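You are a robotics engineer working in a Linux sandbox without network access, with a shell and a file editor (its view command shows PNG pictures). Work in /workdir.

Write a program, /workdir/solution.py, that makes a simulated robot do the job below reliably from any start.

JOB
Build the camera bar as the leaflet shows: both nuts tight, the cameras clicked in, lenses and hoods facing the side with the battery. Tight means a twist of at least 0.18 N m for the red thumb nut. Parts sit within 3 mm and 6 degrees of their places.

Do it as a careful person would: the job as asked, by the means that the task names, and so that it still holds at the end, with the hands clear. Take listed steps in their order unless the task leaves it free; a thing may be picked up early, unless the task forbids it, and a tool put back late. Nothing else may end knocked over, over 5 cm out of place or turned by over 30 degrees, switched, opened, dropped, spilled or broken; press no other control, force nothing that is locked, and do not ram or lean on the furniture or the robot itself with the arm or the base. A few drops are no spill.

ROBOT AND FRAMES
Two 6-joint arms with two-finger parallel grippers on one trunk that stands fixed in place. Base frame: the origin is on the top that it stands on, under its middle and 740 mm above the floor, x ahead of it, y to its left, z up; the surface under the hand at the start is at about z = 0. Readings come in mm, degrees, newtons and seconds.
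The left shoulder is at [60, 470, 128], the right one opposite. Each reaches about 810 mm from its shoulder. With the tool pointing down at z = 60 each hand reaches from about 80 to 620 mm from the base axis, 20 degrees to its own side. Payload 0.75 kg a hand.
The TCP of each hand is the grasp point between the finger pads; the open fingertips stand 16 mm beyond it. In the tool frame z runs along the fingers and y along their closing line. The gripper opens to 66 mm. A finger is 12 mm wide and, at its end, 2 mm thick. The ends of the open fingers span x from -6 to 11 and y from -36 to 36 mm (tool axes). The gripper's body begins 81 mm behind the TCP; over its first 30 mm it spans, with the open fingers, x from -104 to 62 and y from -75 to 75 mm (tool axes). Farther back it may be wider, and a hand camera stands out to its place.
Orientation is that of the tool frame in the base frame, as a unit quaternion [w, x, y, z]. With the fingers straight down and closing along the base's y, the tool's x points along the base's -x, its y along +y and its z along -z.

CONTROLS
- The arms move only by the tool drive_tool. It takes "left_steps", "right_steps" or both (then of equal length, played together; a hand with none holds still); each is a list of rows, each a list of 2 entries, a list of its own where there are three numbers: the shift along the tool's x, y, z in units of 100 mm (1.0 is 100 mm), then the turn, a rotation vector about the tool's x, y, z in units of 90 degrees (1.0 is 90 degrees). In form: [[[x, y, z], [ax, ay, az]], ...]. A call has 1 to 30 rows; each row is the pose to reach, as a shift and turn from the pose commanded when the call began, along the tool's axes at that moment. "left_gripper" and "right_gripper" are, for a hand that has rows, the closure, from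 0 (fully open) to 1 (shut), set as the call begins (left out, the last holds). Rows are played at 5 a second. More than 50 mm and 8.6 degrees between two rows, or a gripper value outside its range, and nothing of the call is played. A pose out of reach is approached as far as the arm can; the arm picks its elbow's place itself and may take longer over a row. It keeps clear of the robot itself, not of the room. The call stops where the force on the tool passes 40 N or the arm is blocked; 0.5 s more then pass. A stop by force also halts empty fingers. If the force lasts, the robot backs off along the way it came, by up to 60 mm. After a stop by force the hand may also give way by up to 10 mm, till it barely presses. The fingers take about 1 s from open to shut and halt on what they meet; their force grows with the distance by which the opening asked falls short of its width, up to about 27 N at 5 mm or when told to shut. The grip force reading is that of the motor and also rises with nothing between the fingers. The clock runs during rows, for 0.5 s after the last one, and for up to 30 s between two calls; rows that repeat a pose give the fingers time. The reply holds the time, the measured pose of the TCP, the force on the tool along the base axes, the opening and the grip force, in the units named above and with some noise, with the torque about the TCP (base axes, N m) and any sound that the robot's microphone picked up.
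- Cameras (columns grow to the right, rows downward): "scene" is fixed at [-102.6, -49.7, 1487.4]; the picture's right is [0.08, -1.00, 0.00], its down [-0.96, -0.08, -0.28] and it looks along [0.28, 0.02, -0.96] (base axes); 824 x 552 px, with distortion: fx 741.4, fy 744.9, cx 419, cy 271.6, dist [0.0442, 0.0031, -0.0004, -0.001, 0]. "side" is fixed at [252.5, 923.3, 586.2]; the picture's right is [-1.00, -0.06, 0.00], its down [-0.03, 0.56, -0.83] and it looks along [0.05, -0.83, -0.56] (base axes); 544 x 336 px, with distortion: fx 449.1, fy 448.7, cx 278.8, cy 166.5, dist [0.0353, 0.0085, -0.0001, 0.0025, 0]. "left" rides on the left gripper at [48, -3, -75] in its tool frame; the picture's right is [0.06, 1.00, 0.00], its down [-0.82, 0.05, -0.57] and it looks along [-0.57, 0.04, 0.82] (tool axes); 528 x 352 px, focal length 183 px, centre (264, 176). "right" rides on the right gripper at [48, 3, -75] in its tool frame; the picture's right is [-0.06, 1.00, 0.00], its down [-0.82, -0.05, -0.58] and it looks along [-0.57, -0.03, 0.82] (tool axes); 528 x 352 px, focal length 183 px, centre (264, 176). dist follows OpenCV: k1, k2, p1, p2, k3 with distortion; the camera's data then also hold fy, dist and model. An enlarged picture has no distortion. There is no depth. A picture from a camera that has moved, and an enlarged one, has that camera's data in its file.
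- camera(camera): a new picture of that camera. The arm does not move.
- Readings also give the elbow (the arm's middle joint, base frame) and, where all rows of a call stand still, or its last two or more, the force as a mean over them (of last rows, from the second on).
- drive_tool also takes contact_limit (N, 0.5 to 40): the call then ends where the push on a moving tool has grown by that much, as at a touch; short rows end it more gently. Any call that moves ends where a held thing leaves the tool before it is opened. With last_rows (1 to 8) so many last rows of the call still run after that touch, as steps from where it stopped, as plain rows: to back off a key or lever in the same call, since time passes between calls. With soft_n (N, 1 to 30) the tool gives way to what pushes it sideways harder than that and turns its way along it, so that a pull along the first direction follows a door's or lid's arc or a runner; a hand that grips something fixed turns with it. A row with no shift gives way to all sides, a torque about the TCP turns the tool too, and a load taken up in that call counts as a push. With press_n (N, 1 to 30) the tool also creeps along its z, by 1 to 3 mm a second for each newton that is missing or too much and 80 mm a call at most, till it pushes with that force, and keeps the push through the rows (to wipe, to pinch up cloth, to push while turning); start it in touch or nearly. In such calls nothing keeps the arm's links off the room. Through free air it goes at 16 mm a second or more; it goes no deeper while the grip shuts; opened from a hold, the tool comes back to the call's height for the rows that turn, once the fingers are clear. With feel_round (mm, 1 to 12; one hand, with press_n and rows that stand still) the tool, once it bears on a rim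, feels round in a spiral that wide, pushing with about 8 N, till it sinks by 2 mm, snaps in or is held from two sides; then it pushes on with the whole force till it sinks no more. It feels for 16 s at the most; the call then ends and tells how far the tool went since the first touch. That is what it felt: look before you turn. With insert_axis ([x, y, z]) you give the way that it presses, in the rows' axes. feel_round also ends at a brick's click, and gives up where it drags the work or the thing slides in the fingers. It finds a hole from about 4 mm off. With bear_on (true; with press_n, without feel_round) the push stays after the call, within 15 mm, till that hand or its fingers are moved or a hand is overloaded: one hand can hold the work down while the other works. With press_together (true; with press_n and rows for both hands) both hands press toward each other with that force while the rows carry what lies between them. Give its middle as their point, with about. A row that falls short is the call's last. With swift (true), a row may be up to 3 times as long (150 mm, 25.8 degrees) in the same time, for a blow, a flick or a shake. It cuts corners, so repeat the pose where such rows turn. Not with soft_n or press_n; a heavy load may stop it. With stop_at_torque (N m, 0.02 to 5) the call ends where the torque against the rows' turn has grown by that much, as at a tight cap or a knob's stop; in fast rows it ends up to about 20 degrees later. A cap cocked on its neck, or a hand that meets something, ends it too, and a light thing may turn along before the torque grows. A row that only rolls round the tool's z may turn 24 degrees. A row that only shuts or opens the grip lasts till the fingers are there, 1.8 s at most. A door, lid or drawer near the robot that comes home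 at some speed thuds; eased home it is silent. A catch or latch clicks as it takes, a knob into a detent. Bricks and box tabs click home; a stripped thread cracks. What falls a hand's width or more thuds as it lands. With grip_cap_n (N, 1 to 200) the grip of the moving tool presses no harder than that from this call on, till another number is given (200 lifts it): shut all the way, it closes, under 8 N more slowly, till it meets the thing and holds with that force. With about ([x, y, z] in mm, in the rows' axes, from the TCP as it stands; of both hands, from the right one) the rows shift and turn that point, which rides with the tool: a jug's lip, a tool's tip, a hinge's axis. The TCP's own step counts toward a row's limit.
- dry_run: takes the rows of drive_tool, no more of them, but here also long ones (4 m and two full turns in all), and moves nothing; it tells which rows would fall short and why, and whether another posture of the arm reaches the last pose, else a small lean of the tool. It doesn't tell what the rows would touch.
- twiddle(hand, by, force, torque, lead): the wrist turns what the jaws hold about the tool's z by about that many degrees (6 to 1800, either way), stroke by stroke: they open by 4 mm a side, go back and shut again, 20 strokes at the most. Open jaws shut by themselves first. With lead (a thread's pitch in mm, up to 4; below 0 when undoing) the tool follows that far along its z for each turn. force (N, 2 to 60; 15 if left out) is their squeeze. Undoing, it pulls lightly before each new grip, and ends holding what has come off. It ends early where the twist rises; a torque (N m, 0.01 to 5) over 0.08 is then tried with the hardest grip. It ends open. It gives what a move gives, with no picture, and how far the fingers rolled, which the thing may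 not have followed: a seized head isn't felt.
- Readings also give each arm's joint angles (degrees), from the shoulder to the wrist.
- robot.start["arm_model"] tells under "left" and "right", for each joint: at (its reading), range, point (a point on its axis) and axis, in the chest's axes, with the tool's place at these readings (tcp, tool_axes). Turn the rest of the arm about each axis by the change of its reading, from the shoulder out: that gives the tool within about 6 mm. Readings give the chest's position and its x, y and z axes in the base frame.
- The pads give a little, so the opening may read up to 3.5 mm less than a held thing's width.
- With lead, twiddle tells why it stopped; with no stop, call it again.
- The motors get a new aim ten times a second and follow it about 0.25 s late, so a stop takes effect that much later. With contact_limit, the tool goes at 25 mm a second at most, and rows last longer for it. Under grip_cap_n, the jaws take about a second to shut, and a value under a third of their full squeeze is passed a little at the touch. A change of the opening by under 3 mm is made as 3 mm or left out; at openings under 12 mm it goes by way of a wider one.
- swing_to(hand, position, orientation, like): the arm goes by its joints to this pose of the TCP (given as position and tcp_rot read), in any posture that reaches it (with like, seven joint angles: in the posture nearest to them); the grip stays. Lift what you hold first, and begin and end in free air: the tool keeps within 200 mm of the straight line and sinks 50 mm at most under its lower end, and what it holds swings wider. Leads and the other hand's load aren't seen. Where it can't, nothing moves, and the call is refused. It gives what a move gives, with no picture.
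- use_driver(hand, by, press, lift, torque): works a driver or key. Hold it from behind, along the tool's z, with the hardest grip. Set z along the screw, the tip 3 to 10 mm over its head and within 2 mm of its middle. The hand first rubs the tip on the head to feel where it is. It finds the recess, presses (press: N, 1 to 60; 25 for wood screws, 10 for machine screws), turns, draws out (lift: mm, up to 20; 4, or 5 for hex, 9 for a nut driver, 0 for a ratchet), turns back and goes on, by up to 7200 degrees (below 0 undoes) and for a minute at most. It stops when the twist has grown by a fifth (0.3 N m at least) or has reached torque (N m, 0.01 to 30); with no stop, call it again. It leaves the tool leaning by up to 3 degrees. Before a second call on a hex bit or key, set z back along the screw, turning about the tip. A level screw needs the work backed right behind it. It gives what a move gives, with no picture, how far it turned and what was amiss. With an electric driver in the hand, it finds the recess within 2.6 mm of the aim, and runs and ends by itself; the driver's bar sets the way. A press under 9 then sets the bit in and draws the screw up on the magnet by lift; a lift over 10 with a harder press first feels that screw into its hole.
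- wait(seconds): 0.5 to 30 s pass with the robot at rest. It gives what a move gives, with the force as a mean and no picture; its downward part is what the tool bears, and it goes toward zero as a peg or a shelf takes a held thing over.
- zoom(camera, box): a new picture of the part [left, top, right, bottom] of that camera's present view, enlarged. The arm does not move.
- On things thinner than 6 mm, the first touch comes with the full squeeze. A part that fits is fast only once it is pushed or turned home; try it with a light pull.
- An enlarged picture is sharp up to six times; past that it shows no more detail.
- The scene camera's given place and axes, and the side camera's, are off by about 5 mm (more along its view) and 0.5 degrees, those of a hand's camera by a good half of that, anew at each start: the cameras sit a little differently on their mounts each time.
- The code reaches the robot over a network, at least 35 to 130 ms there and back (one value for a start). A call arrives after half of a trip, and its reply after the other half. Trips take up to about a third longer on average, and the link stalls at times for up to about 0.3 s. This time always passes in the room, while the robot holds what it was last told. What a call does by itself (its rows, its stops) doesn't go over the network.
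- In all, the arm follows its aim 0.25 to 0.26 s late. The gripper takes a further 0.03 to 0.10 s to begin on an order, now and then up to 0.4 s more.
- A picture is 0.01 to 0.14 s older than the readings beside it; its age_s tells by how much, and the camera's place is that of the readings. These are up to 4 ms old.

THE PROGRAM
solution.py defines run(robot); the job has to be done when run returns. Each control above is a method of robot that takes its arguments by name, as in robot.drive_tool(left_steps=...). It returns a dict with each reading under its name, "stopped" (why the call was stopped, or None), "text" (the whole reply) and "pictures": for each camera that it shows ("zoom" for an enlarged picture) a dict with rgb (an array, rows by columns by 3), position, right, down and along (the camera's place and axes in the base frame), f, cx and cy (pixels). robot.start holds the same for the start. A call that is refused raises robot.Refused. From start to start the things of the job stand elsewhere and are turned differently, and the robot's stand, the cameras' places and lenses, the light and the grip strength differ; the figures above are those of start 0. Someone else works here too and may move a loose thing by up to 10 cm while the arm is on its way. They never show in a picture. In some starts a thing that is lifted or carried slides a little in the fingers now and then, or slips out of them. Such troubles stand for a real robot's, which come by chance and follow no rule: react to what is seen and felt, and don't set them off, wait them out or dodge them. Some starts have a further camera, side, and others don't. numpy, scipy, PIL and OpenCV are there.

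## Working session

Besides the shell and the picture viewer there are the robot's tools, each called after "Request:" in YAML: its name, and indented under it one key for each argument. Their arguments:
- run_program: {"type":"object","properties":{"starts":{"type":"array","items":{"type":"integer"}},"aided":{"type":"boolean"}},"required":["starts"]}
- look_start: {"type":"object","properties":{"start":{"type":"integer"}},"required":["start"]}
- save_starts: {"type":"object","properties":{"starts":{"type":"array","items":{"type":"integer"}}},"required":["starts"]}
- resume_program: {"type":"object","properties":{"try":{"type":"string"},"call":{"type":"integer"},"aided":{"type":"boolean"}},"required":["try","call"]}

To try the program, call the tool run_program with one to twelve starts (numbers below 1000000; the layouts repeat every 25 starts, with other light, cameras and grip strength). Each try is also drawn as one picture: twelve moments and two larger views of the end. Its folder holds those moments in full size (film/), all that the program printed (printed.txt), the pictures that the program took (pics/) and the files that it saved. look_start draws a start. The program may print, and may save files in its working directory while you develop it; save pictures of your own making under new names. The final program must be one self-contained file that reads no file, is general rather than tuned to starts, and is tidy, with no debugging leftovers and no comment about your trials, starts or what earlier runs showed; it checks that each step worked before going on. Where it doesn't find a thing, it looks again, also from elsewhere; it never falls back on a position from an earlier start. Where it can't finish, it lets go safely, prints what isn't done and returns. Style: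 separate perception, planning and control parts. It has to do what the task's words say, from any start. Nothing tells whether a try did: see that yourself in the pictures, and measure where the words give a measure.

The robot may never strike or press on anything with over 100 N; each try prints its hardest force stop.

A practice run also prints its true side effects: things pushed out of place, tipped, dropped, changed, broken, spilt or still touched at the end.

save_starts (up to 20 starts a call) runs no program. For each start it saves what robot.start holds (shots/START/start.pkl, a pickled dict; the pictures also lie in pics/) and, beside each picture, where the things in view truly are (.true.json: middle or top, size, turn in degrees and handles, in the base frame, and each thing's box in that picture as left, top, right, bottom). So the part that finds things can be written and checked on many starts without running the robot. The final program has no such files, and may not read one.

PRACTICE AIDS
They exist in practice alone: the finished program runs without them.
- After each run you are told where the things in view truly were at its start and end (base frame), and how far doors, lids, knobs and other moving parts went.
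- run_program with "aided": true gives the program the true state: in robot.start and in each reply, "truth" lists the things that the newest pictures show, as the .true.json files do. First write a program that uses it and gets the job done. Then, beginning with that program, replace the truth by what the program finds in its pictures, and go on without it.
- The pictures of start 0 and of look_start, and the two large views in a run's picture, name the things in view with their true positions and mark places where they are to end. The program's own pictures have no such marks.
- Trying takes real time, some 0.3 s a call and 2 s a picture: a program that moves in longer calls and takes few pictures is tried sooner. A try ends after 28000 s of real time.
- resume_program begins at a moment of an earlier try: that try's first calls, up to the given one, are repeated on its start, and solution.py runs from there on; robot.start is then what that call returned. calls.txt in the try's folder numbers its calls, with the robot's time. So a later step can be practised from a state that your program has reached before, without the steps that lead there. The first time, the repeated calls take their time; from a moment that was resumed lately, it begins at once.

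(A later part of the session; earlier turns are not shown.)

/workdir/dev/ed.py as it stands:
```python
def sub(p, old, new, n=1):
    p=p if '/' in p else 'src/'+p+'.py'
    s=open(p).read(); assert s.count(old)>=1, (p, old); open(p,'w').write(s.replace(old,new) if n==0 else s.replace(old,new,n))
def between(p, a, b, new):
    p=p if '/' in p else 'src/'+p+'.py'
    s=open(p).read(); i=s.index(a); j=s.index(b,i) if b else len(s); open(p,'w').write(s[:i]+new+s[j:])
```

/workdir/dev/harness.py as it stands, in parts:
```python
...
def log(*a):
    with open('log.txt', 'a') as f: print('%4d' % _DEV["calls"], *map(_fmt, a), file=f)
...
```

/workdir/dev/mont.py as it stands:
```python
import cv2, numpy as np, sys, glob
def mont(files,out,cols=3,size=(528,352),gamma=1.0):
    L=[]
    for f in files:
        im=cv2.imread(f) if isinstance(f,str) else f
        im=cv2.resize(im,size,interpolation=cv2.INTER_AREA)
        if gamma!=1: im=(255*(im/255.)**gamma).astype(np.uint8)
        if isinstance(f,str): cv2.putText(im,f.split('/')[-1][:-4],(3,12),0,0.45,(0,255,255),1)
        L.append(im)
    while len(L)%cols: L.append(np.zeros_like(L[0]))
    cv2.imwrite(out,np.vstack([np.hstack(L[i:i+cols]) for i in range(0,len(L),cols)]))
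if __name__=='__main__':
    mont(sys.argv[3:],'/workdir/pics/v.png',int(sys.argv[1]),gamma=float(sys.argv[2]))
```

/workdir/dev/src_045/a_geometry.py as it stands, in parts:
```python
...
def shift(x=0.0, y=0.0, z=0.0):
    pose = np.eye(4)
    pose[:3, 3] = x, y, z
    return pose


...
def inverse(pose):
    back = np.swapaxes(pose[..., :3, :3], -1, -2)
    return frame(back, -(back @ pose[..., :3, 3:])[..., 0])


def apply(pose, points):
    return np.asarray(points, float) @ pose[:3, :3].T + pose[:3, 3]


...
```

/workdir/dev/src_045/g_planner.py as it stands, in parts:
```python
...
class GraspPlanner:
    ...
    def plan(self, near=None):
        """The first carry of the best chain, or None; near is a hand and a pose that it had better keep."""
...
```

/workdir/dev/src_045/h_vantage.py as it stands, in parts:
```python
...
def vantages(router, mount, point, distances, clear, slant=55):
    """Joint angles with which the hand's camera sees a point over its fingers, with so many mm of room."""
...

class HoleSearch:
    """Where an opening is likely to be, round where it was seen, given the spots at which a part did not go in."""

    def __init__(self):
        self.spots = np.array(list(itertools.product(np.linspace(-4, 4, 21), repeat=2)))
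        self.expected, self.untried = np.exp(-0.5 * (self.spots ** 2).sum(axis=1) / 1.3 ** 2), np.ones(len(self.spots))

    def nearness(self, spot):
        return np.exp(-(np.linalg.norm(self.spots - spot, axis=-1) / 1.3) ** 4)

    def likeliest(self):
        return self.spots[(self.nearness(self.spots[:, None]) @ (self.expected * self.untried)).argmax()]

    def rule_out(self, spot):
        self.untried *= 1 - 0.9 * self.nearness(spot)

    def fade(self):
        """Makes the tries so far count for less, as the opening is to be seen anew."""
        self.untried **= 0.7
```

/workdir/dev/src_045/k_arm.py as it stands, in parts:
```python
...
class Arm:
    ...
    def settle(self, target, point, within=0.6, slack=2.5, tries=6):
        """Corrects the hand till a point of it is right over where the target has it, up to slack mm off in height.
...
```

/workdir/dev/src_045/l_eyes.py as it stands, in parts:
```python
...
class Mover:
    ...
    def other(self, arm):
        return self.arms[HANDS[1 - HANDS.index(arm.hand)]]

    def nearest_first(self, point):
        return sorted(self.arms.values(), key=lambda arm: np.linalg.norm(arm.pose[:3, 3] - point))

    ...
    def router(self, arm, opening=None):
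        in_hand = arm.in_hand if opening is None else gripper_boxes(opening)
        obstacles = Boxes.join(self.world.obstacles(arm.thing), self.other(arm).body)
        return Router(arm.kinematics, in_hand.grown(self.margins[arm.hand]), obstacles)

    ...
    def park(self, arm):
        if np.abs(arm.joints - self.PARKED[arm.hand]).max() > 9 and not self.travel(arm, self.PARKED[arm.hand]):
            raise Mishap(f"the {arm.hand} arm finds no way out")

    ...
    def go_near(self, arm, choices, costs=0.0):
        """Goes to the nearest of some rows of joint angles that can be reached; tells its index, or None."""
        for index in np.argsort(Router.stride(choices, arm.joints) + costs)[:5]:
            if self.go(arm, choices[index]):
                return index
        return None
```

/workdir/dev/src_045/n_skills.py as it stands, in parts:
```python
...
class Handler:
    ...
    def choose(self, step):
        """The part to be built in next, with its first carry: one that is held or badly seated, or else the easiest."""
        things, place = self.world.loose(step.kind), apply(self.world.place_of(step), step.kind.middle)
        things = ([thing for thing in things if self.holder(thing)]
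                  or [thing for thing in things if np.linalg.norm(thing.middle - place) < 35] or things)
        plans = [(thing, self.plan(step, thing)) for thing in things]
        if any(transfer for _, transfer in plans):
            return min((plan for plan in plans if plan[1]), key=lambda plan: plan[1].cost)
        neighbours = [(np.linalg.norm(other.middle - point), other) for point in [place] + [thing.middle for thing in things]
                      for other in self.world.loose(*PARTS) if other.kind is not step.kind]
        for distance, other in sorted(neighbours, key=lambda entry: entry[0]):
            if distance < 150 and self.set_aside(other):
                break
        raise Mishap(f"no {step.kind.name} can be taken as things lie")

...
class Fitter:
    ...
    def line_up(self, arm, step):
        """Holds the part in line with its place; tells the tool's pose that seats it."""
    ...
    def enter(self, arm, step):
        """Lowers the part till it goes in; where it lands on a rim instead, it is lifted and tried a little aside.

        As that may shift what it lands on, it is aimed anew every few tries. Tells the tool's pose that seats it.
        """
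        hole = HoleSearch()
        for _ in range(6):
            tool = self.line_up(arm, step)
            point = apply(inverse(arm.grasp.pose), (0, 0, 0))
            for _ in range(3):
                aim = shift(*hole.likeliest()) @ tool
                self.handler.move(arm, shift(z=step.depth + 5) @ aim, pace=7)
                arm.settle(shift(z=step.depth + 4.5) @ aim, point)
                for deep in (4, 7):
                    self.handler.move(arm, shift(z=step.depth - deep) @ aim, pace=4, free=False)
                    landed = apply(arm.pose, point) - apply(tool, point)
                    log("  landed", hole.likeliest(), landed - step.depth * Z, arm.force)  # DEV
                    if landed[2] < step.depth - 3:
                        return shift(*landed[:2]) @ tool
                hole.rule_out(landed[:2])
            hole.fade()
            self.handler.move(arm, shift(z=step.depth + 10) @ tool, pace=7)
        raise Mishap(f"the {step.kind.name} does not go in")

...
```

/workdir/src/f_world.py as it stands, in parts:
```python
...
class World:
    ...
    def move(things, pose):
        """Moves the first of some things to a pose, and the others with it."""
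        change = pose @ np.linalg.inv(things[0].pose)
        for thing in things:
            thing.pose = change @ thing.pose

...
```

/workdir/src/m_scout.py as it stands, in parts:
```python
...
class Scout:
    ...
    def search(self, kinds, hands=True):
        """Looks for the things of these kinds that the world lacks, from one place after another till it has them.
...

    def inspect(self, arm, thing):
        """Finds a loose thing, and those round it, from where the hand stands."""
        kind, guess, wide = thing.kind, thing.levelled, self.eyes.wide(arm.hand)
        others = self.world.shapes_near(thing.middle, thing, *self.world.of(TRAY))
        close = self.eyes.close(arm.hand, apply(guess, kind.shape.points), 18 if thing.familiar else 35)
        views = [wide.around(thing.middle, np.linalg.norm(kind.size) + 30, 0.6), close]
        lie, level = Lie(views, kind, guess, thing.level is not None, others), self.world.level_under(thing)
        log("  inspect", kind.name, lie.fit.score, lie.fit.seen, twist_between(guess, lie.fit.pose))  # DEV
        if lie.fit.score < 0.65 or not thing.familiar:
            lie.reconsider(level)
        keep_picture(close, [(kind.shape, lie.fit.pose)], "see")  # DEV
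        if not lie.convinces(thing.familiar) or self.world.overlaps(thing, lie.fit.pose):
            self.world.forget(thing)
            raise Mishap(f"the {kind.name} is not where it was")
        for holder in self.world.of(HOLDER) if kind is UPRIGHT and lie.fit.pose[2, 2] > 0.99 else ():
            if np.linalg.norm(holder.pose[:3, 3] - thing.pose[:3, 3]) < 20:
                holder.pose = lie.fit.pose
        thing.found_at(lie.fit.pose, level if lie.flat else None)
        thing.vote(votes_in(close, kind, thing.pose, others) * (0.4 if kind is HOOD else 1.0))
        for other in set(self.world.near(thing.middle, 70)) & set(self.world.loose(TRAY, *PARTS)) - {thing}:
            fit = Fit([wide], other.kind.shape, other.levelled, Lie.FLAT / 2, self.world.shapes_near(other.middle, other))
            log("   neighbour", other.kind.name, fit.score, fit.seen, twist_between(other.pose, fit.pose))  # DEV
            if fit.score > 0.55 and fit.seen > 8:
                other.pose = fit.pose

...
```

View /workdir/runs/045_start15/film.png

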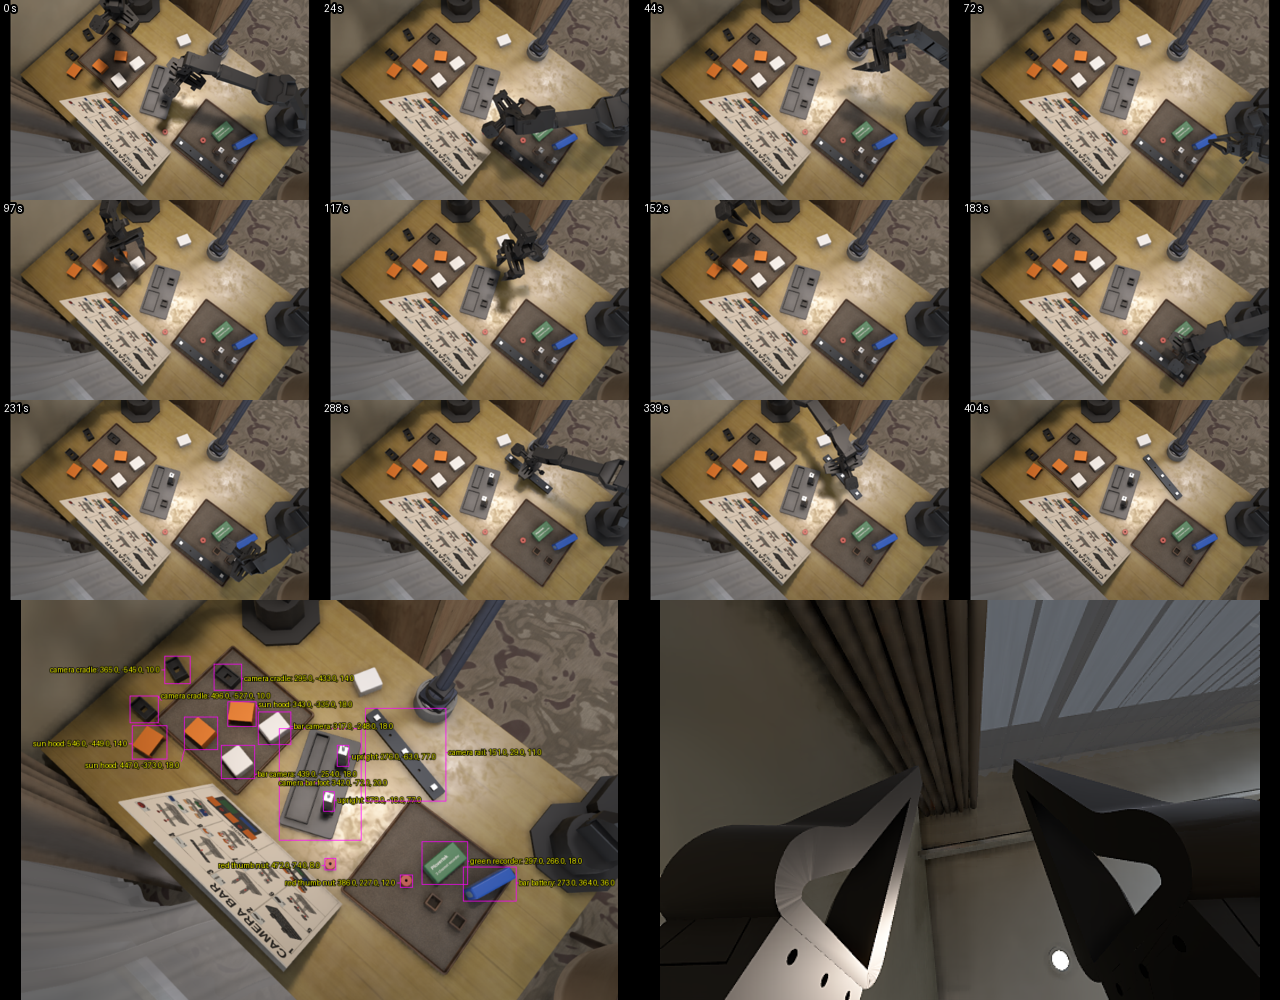

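```bash
cd /workdir && cat > dev/mis.sh <<'E'
#!/bin/bash
# mis.sh run pattern before after
n=$(grep -n "MISHAP.*$2" runs/$1/log.txt | head -1 | cut -d: -f1); echo "--- $1 $2"; sed -n "$((n-$3)),$((n+$4))p" runs/$1/log.txt | grep -v "settle\|lenses\|review\|neighbour\|refine" | cut -c1-${5:-150}
E
chmod +x dev/mis.sh; dev/mis.sh 045_start13 shut 30 0; dev/mis.sh 045_start16 "could not" 14 0;  dev/mis.sh 045_start14 "sit right" 50 30; grep -h "absent\|stud " runs/045*/log.txt | cut -c1-100 | head -50; grep -B1 -h "absent" runs/045*/log.txt | grep "review built" | cut -c6-60 | tr '\n' ';'
```

```text
--- 045_start13 shut
 199   landed [0 0] [-0.89 0.52 -8.35] [11.2 -15.5 0]
 203   held 0.85 194.07 [0.31 0.05 -0.16 -0.25 0.42 0.06]
 203   build 0.82 179.16 [-0.26 -0.01 0.47 -0.07 0.04 -0.23]
 203   down [-0.87 0.98 1.84 -0.1 -0.33 0.02] [9.3 -13.4 3.8]
 205   drawn back 0 [1.27 -0.14 3.24 -0.59 -0.35 0.22]
 208   build 0.82 262.85 [0.57 0.36 0.63 0.44 0.33 0.03]
 208   seat 0.86 203.62 [-0.73 -0.55 0.97 0.09 0.03 -0.16]
 208 == checkpoint nut sim 299 s, real 325 s, cpu 37 s
 208   plan nut [334.48 437.57 7.5] left cost 0.1 last tilt 4/4 end [379 17 126] w 25.5
 208   plan nut [337.82 272.34 11.46] left cost 0.1 last tilt 4/4 end [379 17 126] w 25.5
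 208   travel left [-40 3 111 5 68 -117] 3
 212   inspect nut 0.56 53.86 [-0.4 0.47 1.01 0.14 0.02 -1.79]
 212   reconsidered True 0.56 6.02 0.60 7.76 [-0 -0 1]
 212   reconsidered False 0.56 6.02 0.58 7.23 [0.04 -0.05 1]
 212   ends 0.59 0.41 -0.65 -4.98
 212   plan nut [337.42 272.79 12.51] left cost 0.3 last tilt 5/4 end [379 17 126] w 25.5
 215   inspect nut 0.61 52.51 [0.26 0.58 0.48 0.19 -0.11 -0.6]
 215   reconsidered True 0.61 8.60 0.57 6.28 [0 0 1]
 215   reconsidered False 0.61 8.60 0.64 10.02 [0.02 0 1]
 215   ends 0.62 0.43 -0.02 -3.84
 219   grip 0.00 25.50 [1.5 -0.9 1.26 -0.18 -0.16 -0.21]
 219 MISHAP the fingers did not shut on the nut 
--- 045_start16 could not
 702   grip 61.00 62.00 [0.6 -0.54 -0.39 -0.09 0.08 -0.38]
 705   held 0.82 96.91 [2.48 -1.22 0.83 -0.21 -0.35 0.61]
 705   travel right [37 -8 49 93 41 116] 3
 708   shown 0.84 [-2.8 5.64 1.86 0.18 -0.27 0]
 708   plan camera [213.35 -177.13 788.89] None
 708   travel right [11 7 113 0 60 56] 2
 713   drawn back 0 [0.88 -0.11 1.75 0 -0.15 -0.22]
 713 MISHAP the camera could not be used as it was held 
--- 045_start14 sit right
1012   line up 1.25 1.12
1018   landed [0 0] [1.36 0.13 1.58] [2 1.1 15.3]
1019   landed [0 0] [2.36 0.04 1.24] [0.6 0.4 16.6]
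1022   landed [0 0] [1.55 0.33 1.99] [5.5 5 6.2]
1023   landed [0 0] [2.14 -0.29 1.28] [1.1 0.6 17.2]
1025   landed [-0.4 0] [-0.27 -0.24 1.99] [4 5.2 7.6]
1026   landed [-0.4 0] [1.21 -0.2 1.52] [-0.5 0.9 19.7]
1029   held 0.84 163.82 [-0.36 0.1 -0.53 -0.36 -1.8 -0.08]
1029   build 0.73 282.28 [0.1 -0.18 0.19 -0.01 -0.05 0.13]
1029   line up 2.52 1.76
1032   held 0.86 166.89 [0.1 0.03 -0.05 -0.05 0.16 -0.02]
1032   build 0.73 248.11 [-0.32 -1.04 0.42 -0.18 0.06 0.09]
1032   line up 0.78 0.21
1036   landed [-0.4 0] [0.73 1.09 0.85] [1.6 1.3 18.5]
1037   landed [-0.4 0] [1.11 0.27 0.48] [0 2.1 19.3]
1042   landed [-0.8 0] [-0.5 -0.28 -0.96] [3.9 5.3 3.7]
1043   landed [-0.8 0] [-0.55 -0.81 -8.19] [0.7 -0.1 2.9]
1047   held 0.85 130.62 [-0.17 0.18 -0.34 -0.59 -0.97 -0.14]
1047   build 0.79 210.81 [-0.32 2.15 -1.02 0.09 0.5 -0.21]
1047   down [0.93 -0.5 3.72 -1.17 -0.87 -0.76] [2.3 0.5 17.8]
1049   drawn back 1 [-0.89 -2.25 -2.42 0.18 0.19 0.13]
1051   build 0.74 196.25 [0.4 -4.03 1.65 -0.47 -0.51 0.22]
1051   seat 0.86 107.50 [-2.36 -0.15 1.05 0.33 0.55 -1.27]
1051 MISHAP the hood does not sit right 
1053   travel right [8 -5 35 0 30 0] 2
1064   absent? False
1064 == checkpoint hood sim 1873 s, real 2218 s, cpu 223 s
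1064   plan hood [335.69 -151.02 188.92] right cost 0.4 last tilt 0/0 end [336 -154 172] w 58.8
1064   travel right [48 15 60 1 105 47] 2
1068   inspect hood 0.84 151.90 [0.05 -0.1 0.14 -1.51 -0.03 -0.05]
1068    wall 1 563 -0.00 0.53
1068   plan hood [335.73 -150.76 189.06] right cost 0.7 last tilt 0/0 end [336 -154 172] w 58.8
1071   inspect hood 0.82 158.35 [0.11 0.2 -0.22 0.47 -0.07 -0.01]
1071    wall 1 1268 0.01 0.56
1073   grip 58.10 58.80 [1.19 -0.65 0.17 -0.46 -0.27 -0.49]
1076   held 0.69 180.95 [-0.05 0.91 -0.08 0.79 0.17 0.24]
1076    wall 1 3964 0.04 0.55
1076   travel right [48 13 73 1 94 46] 2
1078 == checkpoint over hood sim 1892 s, real 2235 s, cpu 224 s
1080   held 0.69 182.08 [-0.01 0.01 0.01 -0.03 -0 -0]
1080   build 0.69 298.11 [-0.03 0.12 2.23 -0.22 0.08 0.13]
 236   absent? True
 236   absent? True
 236   absent? True
 253   stud 0.00 0.00 [0 0 0 0 0 0]
 256   stud 0.58 9.40 [0.88 0.35 -0.01 -0 0.01 0]
 383   stud 0.27 0.90 [0.08 -0.31 0 0 0 -0]
 386   stud 0.63 8.61 [-0.31 -0.5 0 0 -0 0]
 400   stud 0.00 0.00 [0 0 0 0 0 0]
 403   stud 0.63 8.58 [-0.27 0.35 -0 -0 -0 0]
 419   stud 0.00 0.00 [0 0 0 0 0 0]
 422   stud 0.63 8.61 [-0.01 -0.14 -0 0 -0 -0]
 434   stud 0.00 0.00 [0 0 0 0 0 0]
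 437   stud 0.64 8.60 [0.08 0.37 -0 -0 0 0]
 459   stud 0.28 0.99 [0.08 -0.26 0 0 0 -0]
 462   stud 0.64 8.67 [-0.02 -0.26 -0 0 -0 -0]
 477   stud 0.00 0.00 [0 0 0 0 0 0]
 480   stud 0.63 9.36 [0.01 0.15 0 -0 -0 0]
 256   stud 0.30 1.00 [-0.04 0.23 0 -0 -0 -0]
 259   stud 0.63 9.05 [0.56 0.13 0 0 0 0]
 430   stud 0.00 0.00 [0 0 0 0 0 0]
 433   stud 0.59 8.61 [-0.57 0.67 0 -0 -0 0]
 815   absent? True
 815   absent? True
 846   absent? True
 846   absent? True
1064   absent? False
 242   stud 0.00 0.00 [0 0 0 0 0 0]
 245   stud 0.64 8.36 [0.01 0.48 -0 -0 0 -0]
 381   stud 0.29 1.00 [-0.01 0.09 0 -0 -0 0]
 384   stud 0.62 9.14 [-1.15 0.32 0 -0 -0.01 -0]
 726   absent? True
 726   absent? True
 276   stud 0.00 0.00 [0 0 0 0 0 0]
 279   stud 0.67 9.13 [1.72 0.3 0 -0 0.01 0]
 407   stud 0.30 1.00 [-0.13 -0.13 0 0 -0 -0]
 410   stud 0.64 9.06 [0.03 0.19 -0 -0 0 0]
 847   absent? True
 847   absent? True
 279   stud 0.28 0.91 [0.36 0.17 -0 -0 0 0]
 282   stud 0.58 9.73 [0.4 -0.29 0.01 0 0 -0]
 285   stud 0.42 1.87 [-0.13 0.45 0 -0 -0 -0]
 288   stud 0.59 9.73 [0.04 -0.09 0.01 0 -0 -0]
 416   stud 0.00 0.00 [0 0 0 0 0 0]
 419   stud 0.52 8.31 [-1.6 -0.67 -0 0 -0 -0]
 722   absent? True
 722   absent? True
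  review built cradle 0.29 0.22;  review built cradle 0.24 0.20;  review built cradle 0.33 0.27;  review built hood 0.01 0.29;  review built hood 0.00 0.38;  review built hood 0.01 0.23;  review built hood 0.00 0.38;  review built hood 1.04 0.76;  review built hood -0.01 0.45;  review built hood -0.01 0.36;  review built hood 0.00 0.31;  review built hood 0.00 0.42;  review built hood 0.00 0.40;  review built hood 0.00 0.28;
```

```bash
cd /workdir && grep "found nut\|MISHAP" runs/045_start13/log.txt | cut -c1-100; awk '$1>=380 && $1<=500' runs/045_start13/log.txt | grep "landed\|held\|checkpoint\|stud 0.[56]\|plan" | cut -c1-110 | head -48; python3 dev/mont.py 3 2 runs/045_start13/dbg/0212_see.jpg runs/045_start13/dbg/0215_see.jpg runs/045_start13/dbg/0386_aim.jpg runs/045_start13/dbg/0403_aim.jpg runs/045_start13/dbg/0422_aim.jpg runs/045_start13/dbg/0480_aim.jpg
```

```text
 111   found nut 0.92 [334.48 437.57 7.5] [0 0 1]
 111   found nut 0.89 [337.15 271.97 11.5] [0 0 1]
 219 MISHAP the fingers did not shut on the nut 
 236   found nut 1.04 [263.74 262.62 17.01] [0.1 0.1 1]
 381 == checkpoint over nut sim 683 s, real 746 s, cpu 82 s
 383   held 0.74 48.60 [-0 -0.1 -0.1 0.27 -0.28 0.05]
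 386   held 0.76 44.03 [-0.11 0.02 0.18 0.24 0.05 -0.04]
 386   stud 0.63 8.61 [-0.31 -0.5 0 0 -0 0]
 390   landed [0 0] [-0 0.1 0.53] [8.6 9.3 7]
 391   landed [0 0] [1.18 1.39 0.4] [0.3 0.7 14]
 393   landed [0 -0.4] [1.5 1.31 0.52] [5.9 5.3 17.9]
 394   landed [0 -0.4] [1.12 1.2 0.53] [5.1 6.7 18.8]
 396   landed [-0.4 -0.4] [-0.39 0.36 0.38] [8.1 8.6 7.2]
 397   landed [-0.4 -0.4] [0.27 1.16 0.28] [1 2.6 14.2]
 400   held 0.72 49.11 [0.06 -0.07 -0.29 -0.1 0.23 0.15]
 403   held 0.76 43.96 [0.02 -0.01 0.07 0.01 0.29 0.06]
 403   stud 0.63 8.58 [-0.27 0.35 -0 -0 -0 0]
 407   landed [-0.4 -0.4] [0.22 -0.04 0.19] [8.3 8.6 6]
 408   landed [-0.4 -0.4] [0.98 0.71 0.37] [3.2 3 17.3]
 411   landed [-0.4 -0.8] [-0.3 -0.5 0.29] [8 8.9 5.9]
 412   landed [-0.4 -0.8] [0.91 0.58 0.12] [6 6.1 18.1]
 415   landed [-0.8 -0.8] [-0.19 -0.4 0.22] [8.5 9.3 6.5]
 416   landed [-0.8 -0.8] [0.58 0.2 0.24] [5.9 7.5 17.5]
 419   held 0.73 48.60 [-0.06 -0.07 0.15 0.13 0.22 0.24]
 422   held 0.74 44.45 [0.27 0.08 -0.32 -0.12 0.42 0.1]
 422   stud 0.63 8.61 [-0.01 -0.14 -0 0 -0 -0]
 424   landed [-0.8 -0.8] [0.74 0.53 0.67] [6.3 5.9 17]
 425   landed [-0.8 -0.8] [0.22 -0.08 0.71] [4 4.8 2.1]
 427   landed [-1.2 -0.4] [0.79 0.5 0.49] [7.1 8 16.5]
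 428   landed [-1.2 -0.4] [0.4 0.58 0.56] [8.5 8 7.7]
 430   landed [-1.2 -0.8] [-0.33 -0.89 0.55] [7.8 9.2 6]
 431   landed [-1.2 -0.8] [0.29 0.03 0.62] [2 2 14.9]
 434   held 0.71 50.35 [-0.04 -0.02 -0.06 0.12 0.05 0.04]
 437   held 0.73 44.37 [-0.18 -0.03 0.4 0.13 0.15 0.18]
 437   stud 0.64 8.60 [0.08 0.37 -0 -0 0 0]
 442   landed [-1.2 -0.8] [-1.36 -0.32 0.15] [8.4 9.5 4.8]
 443   landed [-1.2 -0.8] [0.05 0.61 0.05] [5.6 4.6 18.4]
 449   landed [-1.2 -0.8] [-0.3 -0.19 -0.27] [9.3 9.4 5.9]
 450   landed [-1.2 -0.8] [0.08 -0.23 -0.32] [7.6 8.7 7.1]
 455   landed [-1.6 -0.4] [-0.79 0.45 0.02] [8.9 9.1 5.1]
 456   landed [-1.6 -0.4] [-0.65 0.74 -0.03] [8.2 8.2 6.9]
 459   held 0.72 48.68 [0.1 -0.04 -0.21 -0.03 0.73 0.14]
 462   held 0.72 44.30 [-0 -0.02 0.01 0.14 0.12 0.33]
 462   stud 0.64 8.67 [-0.02 -0.26 -0 0 -0 -0]
 464   landed [-1.2 -1.2] [-0.19 -1.66 -0.04] [8.9 8.5 4.1]
 465   landed [-1.2 -1.2] [0.09 -0.56 -0.21] [-0.7 0 10.9]
 470   landed [-1.6 -0.8] [-0.63 -0.23 -0.14] [9.3 9.7 6.3]
 471   landed [-1.6 -0.8] [-0.31 0.28 -0.25] [2.7 2 13.9]
 473   landed [-1.6 -1.2] [-0.85 -0.38 -0.28] [9.1 9.8 5.9]
 474   landed [-1.6 -1.2] [-0.47 0.1 -0.38] [8 8.5 7.2]
 477   held 0.72 48.50 [0.42 0.07 -0.27 -0.26 2.26 0.31]
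 480   held 0.71 43.92 [-0.15 0.03 0.16 -0.05 0.22 0.45]
```

View /workdir/pics/v.png

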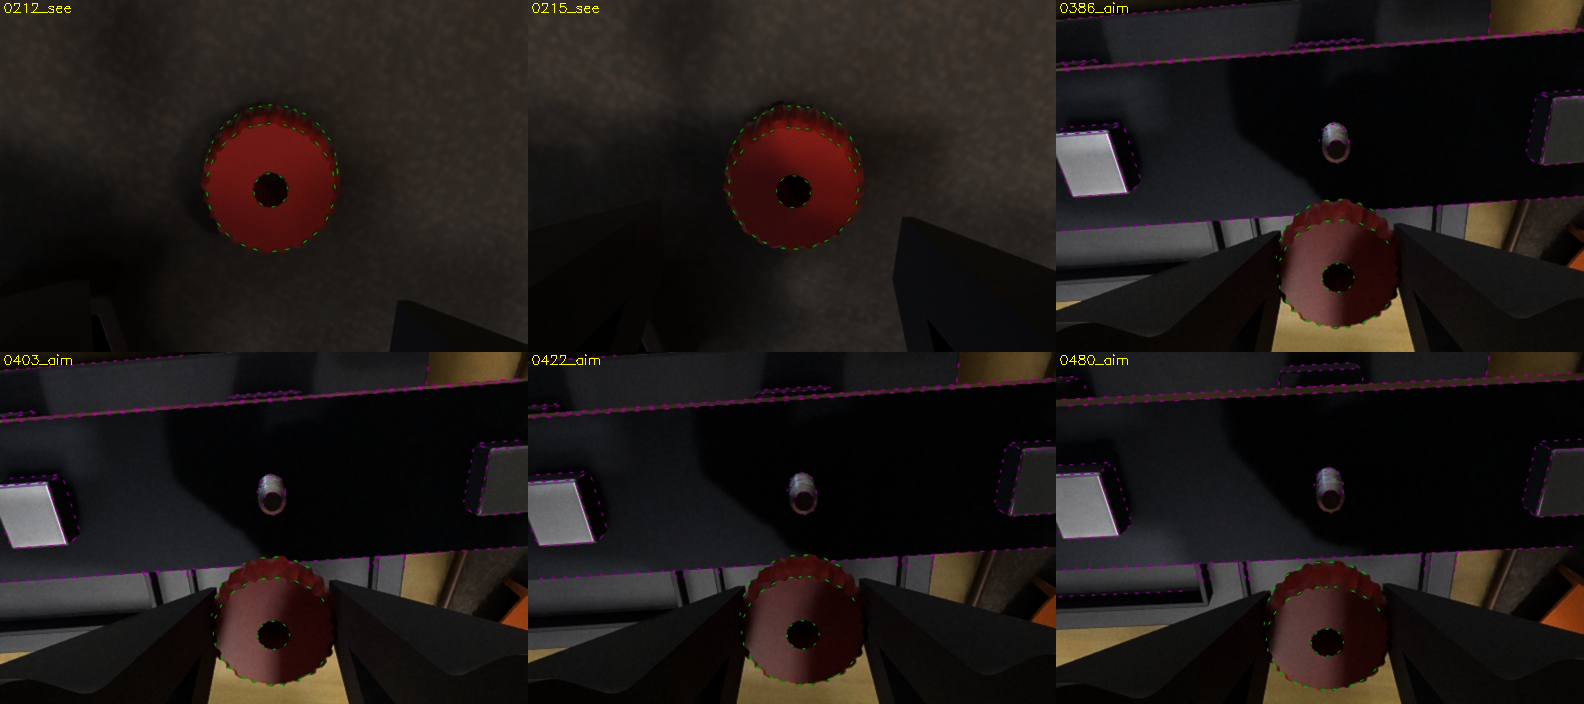

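```bash
cd /workdir && awk '$1>=480 && $1<=500' runs/045_start13/log.txt | grep "landed" | cut -c1-90; cat > /tmp/s.py <<'E'
import numpy as np, itertools
spots=np.array(list(itertools.product(np.linspace(-4,4,21),repeat=2)))
D=np.linalg.norm(spots[:,None]-spots,axis=-1)
def sim(R,fade,comp,sig,cap,prior=1.3,n=500):
    rng=np.random.default_rng(0); N=np.exp(-(D/R)**4); e=np.exp(-0.5*(spots**2).sum(1)/prior**2); out=[]
    for t in range(n):
        hole=rng.normal(0,sig,2); bias=rng.normal(0,0.6,2); u=np.ones(len(spots)); drift=np.zeros(2); k=0; done=False
        for r in range(6):
            h=hole+rng.normal(0,0.3,2)
            for j in range(3):
                aim=spots[(N@(e*u)).argmax()]-drift; land=aim+bias+rng.normal(0,0.45,2); k+=1
                if np.linalg.norm(land-h)<cap: done=True; break
                u*=1-0.9*np.exp(-(np.linalg.norm(spots-land,axis=1)/R)**4)
                if comp: drift+=comp*(land-aim-drift)
            if done: break
            u**=fade
        out.append(k if done else 40)
    out=np.array(out); return f"{out.mean():5.1f}/{(out==40).mean()*100:4.1f}%"
for R,fade,comp in [(1.3,.7,0),(1.3,.7,.4),(1.0,.7,.4),(1.0,.85,.4),(1.0,1,.4),(0.8,.85,.4),(1.15,.85,.4)]:
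    print(R,fade,comp,[sim(R,fade,comp,s,c) for s,c in ((0.7,0.7),(0.7,1.0),(1.3,0.9),(1.3,1.3))])
E
OMP_NUM_THREADS=1 python3 /tmp/s.py
```

```text
 482   landed [-1.2 -1.6] [-0.7 -1.25 0] [9.9 9.3 5.2]
 483   landed [-1.2 -1.6] [-0.91 -0.54 -0.89] [-4.2 -3.1 7.2]
 487   landed [1.2 -1.6] [1.06 -1.05 -6.01] [10.7 11 3]
1.3 0.7 0 ['  9.2/11.8%', '  3.5/ 1.0%', ' 12.4/18.6%', '  6.7/ 7.0%']
1.3 0.7 0.4 ['  8.9/11.8%', '  2.8/ 0.0%', '  9.4/11.4%', '  5.8/ 5.4%']
1.0 0.7 0.4 ['  7.9/ 8.6%', '  2.7/ 0.2%', ' 11.3/17.0%', '  6.0/ 6.2%']
1.0 0.85 0.4 ['  8.2/ 9.6%', '  2.7/ 0.2%', ' 10.9/15.6%', '  5.6/ 4.8%']
1.0 1 0.4 ['  9.6/14.6%', '  3.1/ 1.0%', '  9.6/11.8%', '  5.4/ 3.6%']
0.8 0.85 0.4 ['  6.7/ 5.8%', '  3.1/ 0.8%', ' 10.6/15.2%', '  7.2/ 9.0%']
1.15 0.85 0.4 ['  9.8/13.4%', '  3.1/ 0.8%', '  9.0/10.0%', '  5.1/ 3.2%']
```

```bash
cd /workdir && awk '$1>=380 && $1<=490' runs/045_start13/log.txt | grep " build\|refine rail" | cut -c1-100; for r in 14 16 17 18; do echo $r; grep -B4 "stud 0.[4-9]" runs/045_start$r/log.txt | grep " build" | cut -c1-100; done;  cat > /tmp/p.py <<'E'
import re,glob,numpy as np,collections,sys
S=collections.defaultdict(list)
for d in sorted(sum([glob.glob(p) for p in sys.argv[1:]],[])):
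    L=open(d+'/log.txt').read().split('\n'); kind=None; n=0; last=-9
    for l in L:
        m=re.search(r'checkpoint over (\w+)',l)
        if m: kind=m.group(1); n=0
        m=re.search(r'(\d+)\s+landed \[(.*?)\] \[(.*?)\]',l)
        if m:
            v=np.array(m.group(3).split(),float); c=int(m.group(1))
            if c!=last+1: n+=1
            last=c
            if v[2]<-3: S[kind].append(n); n=0
        if 'does not go in' in l: S[kind].append(99); n=0
for k,v in S.items(): print(k,len(v),sorted(collections.Counter(v).items()))
E
cp /tmp/p.py dev/landings.py; python3 dev/landings.py 'runs/045*'; sed -n '/^class Calibration/,$p' src/d_calibration.py
```

```text
 383   build 0.82 215.62 [0.35 -0.34 -0.57 -0.37 0.01 -0.35]
 383   refine rail 2 0.84 164.49 [0.02 0.01 0 0 -0 -0.02]
 386   build 0.83 341.09 [0.19 -0.03 -0.35 0.04 0.01 0.03]
 386   refine rail 2 0.83 266.28 [0.01 -0.02 0.03 0.06 0.07 -0.02]
 400   build 0.80 223.17 [-0.37 -0.44 0.96 -0.06 0.31 0.22]
 400   refine rail 2 0.83 165.69 [0.01 0 -0.04 -0.07 -0.14 0.03]
 403   build 0.83 357.07 [-0.25 0.31 -0.6 -0.02 -0.07 0.04]
 403   refine rail 2 0.84 274.89 [0.02 0.01 0.04 0.08 0.05 -0.04]
 419   build 0.82 225.76 [0.04 -0.09 0.31 0.01 0.14 0.07]
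 419   refine rail 2 0.82 168.66 [0.01 0.01 -0.01 0.01 -0.09 0.01]
 422   build 0.83 343.27 [0.17 -0.34 -0.46 -0.01 -0.08 0.03]
 422   refine rail 2 0.83 273.09 [0.02 0.03 0.02 0.03 0.01 -0.03]
 434   build 0.81 211.89 [-0.17 0.19 0.68 -0.01 0.01 -0.06]
 434   refine rail 2 0.82 164.74 [0.01 -0.01 -0.01 -0.03 -0.03 0]
 437   build 0.82 340.08 [0.11 -0.1 -0.71 -0.03 -0.08 0.03]
 437   refine rail 2 0.83 270.31 [0.01 -0.02 0.02 0.02 0.05 -0.02]
 459   build 0.82 219.42 [-0.17 0.07 0.39 0.02 0.1 0.02]
 459   refine rail 2 0.83 165.85 [0.01 0.02 -0.01 -0.01 -0.05 0]
 462   build 0.81 346.86 [0.3 -0.11 -0.28 0.02 -0.13 0.01]
 462   refine rail 2 0.81 276.52 [0.01 0.01 0.01 0.03 0.02 -0.02]
 477   build 0.82 218.44 [0.07 0.18 0.12 -0.02 0.05 0.07]
 477   refine rail 2 0.83 168.74 [0.01 -0 -0.01 -0.02 -0.06 0.01]
 480   build 0.83 375.02 [-0.23 -0.06 -0.12 0.01 -0.01 -0.03]
 480   refine rail 2 0.83 276.86 [0 0 -0 0.03 0.07 -0.03]
14
 259   build 0.84 370.42 [0.31 -0.01 0.02 0 -0.17 0.01]
 433   build 0.80 251.38 [-0.04 0.49 -0.25 0.1 0.04 0.01]
16
 245   build 0.86 273.69 [0.05 0.6 0.1 0.14 -0.03 -0.01]
 384   build 0.77 360.58 [-0.19 0.08 0.37 0.13 0.03 0.01]
17
 279   build 0.81 362.73 [-0.24 -0.02 -0.12 -0.03 -0.03 -0.05]
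 410   build 0.83 242.38 [0.07 -0 0.21 -0.02 -0 0.04]
18
 282   build 0.80 309.33 [0.18 0.01 -0.21 -0.06 0.04 -0.04]
 285   build 0.80 294.94 [0.15 -0.12 0.13 -0.03 -0.03 0.04]
 288   build 0.80 310.76 [-0.14 0.16 0.12 -0.04 0.01 -0.01]
 419   build 0.81 246.68 [0.09 -0.25 0.55 0.05 -0.15 -0.05]
upright 12 [(1, 12)]
rail 5 [(1, 5)]
nut 10 [(1, 9), (17, 1)]
cradle 14 [(1, 13), (5, 1)]
camera 15 [(1, 15)]
hood 16 [(1, 14), (5, 2)]
recorder 5 [(1, 5)]
battery 5 [(1, 5)]
class Calibration:
    """Estimates the joints' offsets, the cameras' mounts and the arms' mounts from sightings of the foot.

    nominal holds the arms as the readings describe them, kinematics the arms where they truly stand.
    """

    SLICES = {"left": slice(0, 18), "right": slice(18, 36), "scene": slice(36, 42), "foot": slice(42, 45)}
    ARM_SPREAD = [1.0, 0.5, 0.5, 2.5, 2.5, 3.5] + [3.0, 3.0, 3.5, 0.35, 0.35, 0.35] + [3.0, 3.0, 2.0, 0.5, 0.5, 0.1]
    SPREAD = np.array(ARM_SPREAD * 2 + [5.0, 5.0, 10.0, 0.5, 0.5, 0.5] + [30.0, 30.0, 5.0])
    JITTER = np.diag([0.25, 0.25, 0.3, 0.08, 0.08, 0.06]) ** 2

    def __init__(self, start):
        self.nominal, self.kinematics = ({hand: Kinematics(hand, start) for hand in HANDS} for _ in range(2))
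        self.begin(np.eye(4))

    def begin(self, foot):
        self.values, self.covariance = np.zeros(len(self.SPREAD)), np.diag(self.SPREAD ** 2)
        self.foot_guess, self.sightings = FOOT.levelled(foot, 0.0), []

    def offsets(self, hand):
        return self.values[self.SLICES[hand]][:6]

    def camera(self, view, values=None):
        """Where a view's camera truly is."""
        own = (self.values if values is None else values)[self.SLICES[view.camera]]
        if view.camera == "scene":
            return nudged(view.read, own)
        arm = self.nominal[view.camera]
        true, read = arm.forward([view.joints + own[:6], view.joints])
        mount = nudged(arm.shoulder, own[12:]) @ inverse(arm.shoulder)
        return mount @ true @ inverse(read) @ view.read @ nudged(np.eye(4), own[6:12])

    def foot(self, values=None):
        x, y, yaw = (self.values if values is None else values)[self.SLICES["foot"]]
        return nudged(self.foot_guess, np.array([x, y, 0, 0, 0, yaw]))

    def _seen(self, view, values):
        return view.read @ inverse(self.camera(view, values)) @ self.foot(values)

    def _jacobian(self, view):
        here = self._seen(view, self.values)
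        jacobian = np.zeros((6, len(self.values)))
        for k in itertools.chain(*(range(s.start, s.stop) for s in (self.SLICES[view.camera], self.SLICES["foot"]))):
            moved = self.values.copy()
            moved[k] += 0.01
            jacobian[:, k] = twist_between(here, self._seen(view, moved)) / 0.01
        return here, jacobian

    def foot_doubt(self, view):
        """The covariance of the twist by which the foot may seem to be off in this view."""
        jacobian = self._jacobian(view)[1]
        return jacobian @ self.covariance @ jacobian.T + 4 * self.JITTER

    def add(self, view, foot, information):
        """Takes in the pose at which the view shows the foot, with the information matrix of its twist."""
        weight = np.linalg.inv(np.linalg.inv(information) + self.JITTER)
        self.sightings.append((view, view.read @ inverse(view.pose) @ foot, weight))
        for _ in range(4):
            normal, pull = np.diag(self.SPREAD ** -2), -self.values / self.SPREAD ** 2
            for seen_in, seen, weight in self.sightings:
                expected, jacobian = self._jacobian(seen_in)
                miss = twist_between(expected, seen)
                trust = weight / (1 + miss @ weight @ miss / 40)
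                normal, pull = normal + jacobian.T @ trust @ jacobian, pull + jacobian.T @ trust @ miss
            self.covariance = np.linalg.inv(normal)
            self.values = self.values + self.covariance @ pull

        for hand in HANDS:
            self.kinematics[hand].shoulder = nudged(self.nominal[hand].shoulder, self.values[self.SLICES[hand]][12:])
```

```bash
cd /workdir && cat > /tmp/e.py <<'E'
exec(open('dev/ed.py').read())
between('h_vantage', 'class HoleSearch:', None, '''class HoleSearch:
    """Where an opening is likely to be, round where it was seen, given the spots at which a part did not go in.

    drift is how far from its aim the part tends to land.
    """

    def __init__(self):
        self.spots = np.array(list(itertools.product(np.linspace(-4, 4, 21), repeat=2)))
        self.expected, self.untried = np.exp(-0.5 * (self.spots ** 2).sum(axis=1) / 1.3 ** 2), np.ones(len(self.spots))
        self.drift = np.zeros(2)

    def nearness(self, spots):
        return np.exp(-(np.linalg.norm(self.spots - spots[:, None], axis=-1) / 1.1) ** 4)

    @property
    def aim(self):
        return self.spots[(self.nearness(self.spots) @ (self.expected * self.untried)).argmax()] - self.drift

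    def rule_out(self, landings):
        """Takes in where the part has come to rest on the rim, pushed lightly at first and then harder."""
        self.drift = self.drift + 0.4 * np.clip(landings[0] - self.aim - self.drift, -2, 2)
        self.untried *= 1 - 0.9 * self.nearness(np.array(landings)).max(axis=0)

    def fade(self):
        """Makes the tries so far count for less, as the opening is to be seen anew."""
        self.untried **= 0.85
''')
between('n_skills', '        hole = HoleSearch()', '            hole.fade()', '''        hole = HoleSearch()
        for _ in range(7):
            tool = self.line_up(arm, step)
            point = apply(inverse(arm.grasp.pose), (0, 0, 0))
            for _ in range(3):
                aim, landings = shift(*hole.aim) @ tool, []
                self.handler.move(arm, shift(z=step.depth + 5) @ aim, pace=7)
                arm.settle(shift(z=step.depth + 4.5) @ aim, point)
                for deep in (4, 7):
                    self.handler.move(arm, shift(z=step.depth - deep) @ aim, pace=4, free=False)
                    landed = apply(arm.pose, point) - apply(tool, point)
                    log("  landed", hole.aim, landed - step.depth * Z, arm.force)  # DEV
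                    if landed[2] < step.depth - 3:
                        return shift(*landed[:2]) @ tool
                    landings.append(landed[:2])
                hole.rule_out(landings)
''')
sub('m_scout', '''    def inspect(self, arm, thing):''', '''    def visit(self, thing):
        """Takes a hand over a loose thing, to find afresh how it lies; tells whether one got there."""
        for arm in self.mover.nearest_first(thing.middle):
            self.mover.park(self.mover.other(arm))
            choices = vantages(self.mover.router(arm), arm.mount, thing.middle, (170, 250), 15, 45)
            if not arm.thing and self.mover.go_near(arm, choices) is not None:
                thing.familiar = False
                self.inspect(arm, thing)
                return True
        return False

    def inspect(self, arm, thing):''')
sub('n_skills', '''        plans = [(thing, self.plan(step, thing)) for thing in things]
''', '''        plans = [(thing, self.plan(step, thing)) for thing in things]
        if not any(transfer for _, transfer in plans):
            plans = [(thing, self.plan(step, thing)) for thing in things if self.scout.visit(thing)]
''')
E
python3 /tmp/e.py; dev/build.sh '{"resume":"/workdir/runs/045_start15/state/225.pkl","pictures":true,"stop":"cradle"}'; sed -n '/def find/,$p' src/e_survey.py
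```

```text
3187 solution.py
    def find(self, wanted, least):
        """(kind, pose) pairs for up to so many things of each wanted kind that earn a least mark, the clearest first."""
        found = []
        for bar, kind in itertools.product((0.92, least), wanted):
            missing = wanted[kind] - sum(other is kind for other, _ in found)
            if missing > 0 and kind not in self.marks:
                self.marks[kind] = self.marked(kind, missing, list(kind.rests)[:None if self.effort else kind.usual])
            for mark, pose in self.marks.get(kind, ()):
                if mark > bar and missing > 0 and self.has_room(kind, pose):
                    found.append((kind, pose))
                    log("  found", kind.name, round(mark, 2), apply(pose, kind.middle), pose[2, :3].round(1))  # DEV
                    self.take(kind, pose)
                    missing -= 1
        return found

    def right_edge(self):
        """How far to the right the wooden top reaches at least, up to the wall; zero if the view does not tell."""
        plan = Plan(self.view, 4.0, 0.0)
        seen = plan.known & (self.view.sample(plan.pixels, self.free) > 0.9)
        wood = seen & (np.linalg.norm((tints(plan.image) - self.grey - self.WOOD)[..., :2], axis=-1) < 0.17)
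        first = wood.argmax(axis=1)
        edges = -plan.points[0, first, 1]
        edges = edges[wood.any(axis=1) & seen[np.arange(len(first)), np.maximum(first - 3, 0)] & (edges > 550)]
        return np.percentile(edges, 25) if len(edges) > 25 else 0.0

    def leaflet(self):
        """The pose of the leaflet, which leans back and faces the robot; if unsure, as near as it could stand."""
        view = self.view.around(np.array([560.0, 0, 100]), 520, 2.8)
        fit = Fit.anywhere(view, LEAFLET.shape, shift(500), np.diag([50, 70, 4, 0.3, 0.5, 2]) ** 2, count=8)
        log("  leaflet", fit.score, fit.pose[:3, 3])  # DEV
        if fit.score < 0.55:
            return shift(460)
        self.take(LEAFLET, fit.pose)
        return fit.pose
```

Request:
resume_program:
  try: "045_start15"
  call: 225

```text
start 15: the program ran to its end; ended at 1004 s after 264 calls; force stops 0; side effects: none; picture: runs/046_start15/film.png
truly, at the start (base frame, mm): camera bar foot middle [342.0, -72.0, 20.0], turned 25.0 degrees; upright middle [378.0, 366.0, 67.0], turned -87.0 degrees; upright middle [382.0, 301.0, 67.0], turned -87.0 degrees; camera rail middle [455.0, 271.0, 15.0], turned -87.0 degrees; camera cradle middle [365.0, -545.0, 10.0], turned 74.0 degrees; sun hood middle [546.0, -449.0, 14.0], turned -170.0 degrees; camera cradle middle [295.0, -433.0, 14.0], turned -88.0 degrees; sun hood middle [343.0, -335.0, 18.0], turned 126.0 degrees; camera cradle middle [496.0, -527.0, 10.0], turned -90.0 degrees; sun hood middle [447.0, -373.0, 18.0], turned 92.0 degrees; bar battery middle [273.0, 364.0, 36.0], turned 70.0 degrees; green recorder middle [297.0, 266.0, 18.0], turned 170.0 degrees; red thumb nut middle [386.0, 227.0, 12.0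], turned -87.0 degrees; red thumb nut middle [472.0, 74.0, 8.0], turned 147.0 degrees; bar camera middle [439.0, -254.0, 18.0], turned 171.0 degrees; bar camera middle [317.0, -248.0, 18.0], turned 80.0 degrees
truly, at the end (base frame, mm): camera bar foot middle [342.0, -72.0, 20.0], turned 25.0 degrees; upright middle [378.0, -16.0, 77.0], turned -67.0 degrees; upright middle [276.0, -62.0, 77.0], turned -156.0 degrees; camera rail middle [327.0, -38.0, 124.0], turned 25.0 degrees; camera cradle middle [365.0, -545.0, 10.0], turned 74.0 degrees; sun hood middle [546.0, -449.0, 14.0], turned -170.0 degrees; camera cradle middle [295.0, -433.0, 14.0], turned -88.0 degrees; sun hood middle [343.0, -335.0, 18.0], turned 126.0 degrees; camera cradle middle [496.0, -527.0, 10.0], turned -90.0 degrees; sun hood middle [447.0, -373.0, 18.0], turned 92.0 degrees; bar battery middle [273.0, 364.0, 36.0], turned 70.0 degrees; green recorder middle [297.0, 266.0, 18.0], turned 170.0 degrees; red thumb nut middle [276.0, -62.0, 133.0], turned -175.0 degrees; red thumb nut middle [378.0, -16.0, 133.0], turned 137.0 degrees; bar camera middle [439.0, -254.0, 18.0], turned 171.0 degrees; bar camera middle [317.0, -248.0, 18.0], turned 80.0 degrees
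```

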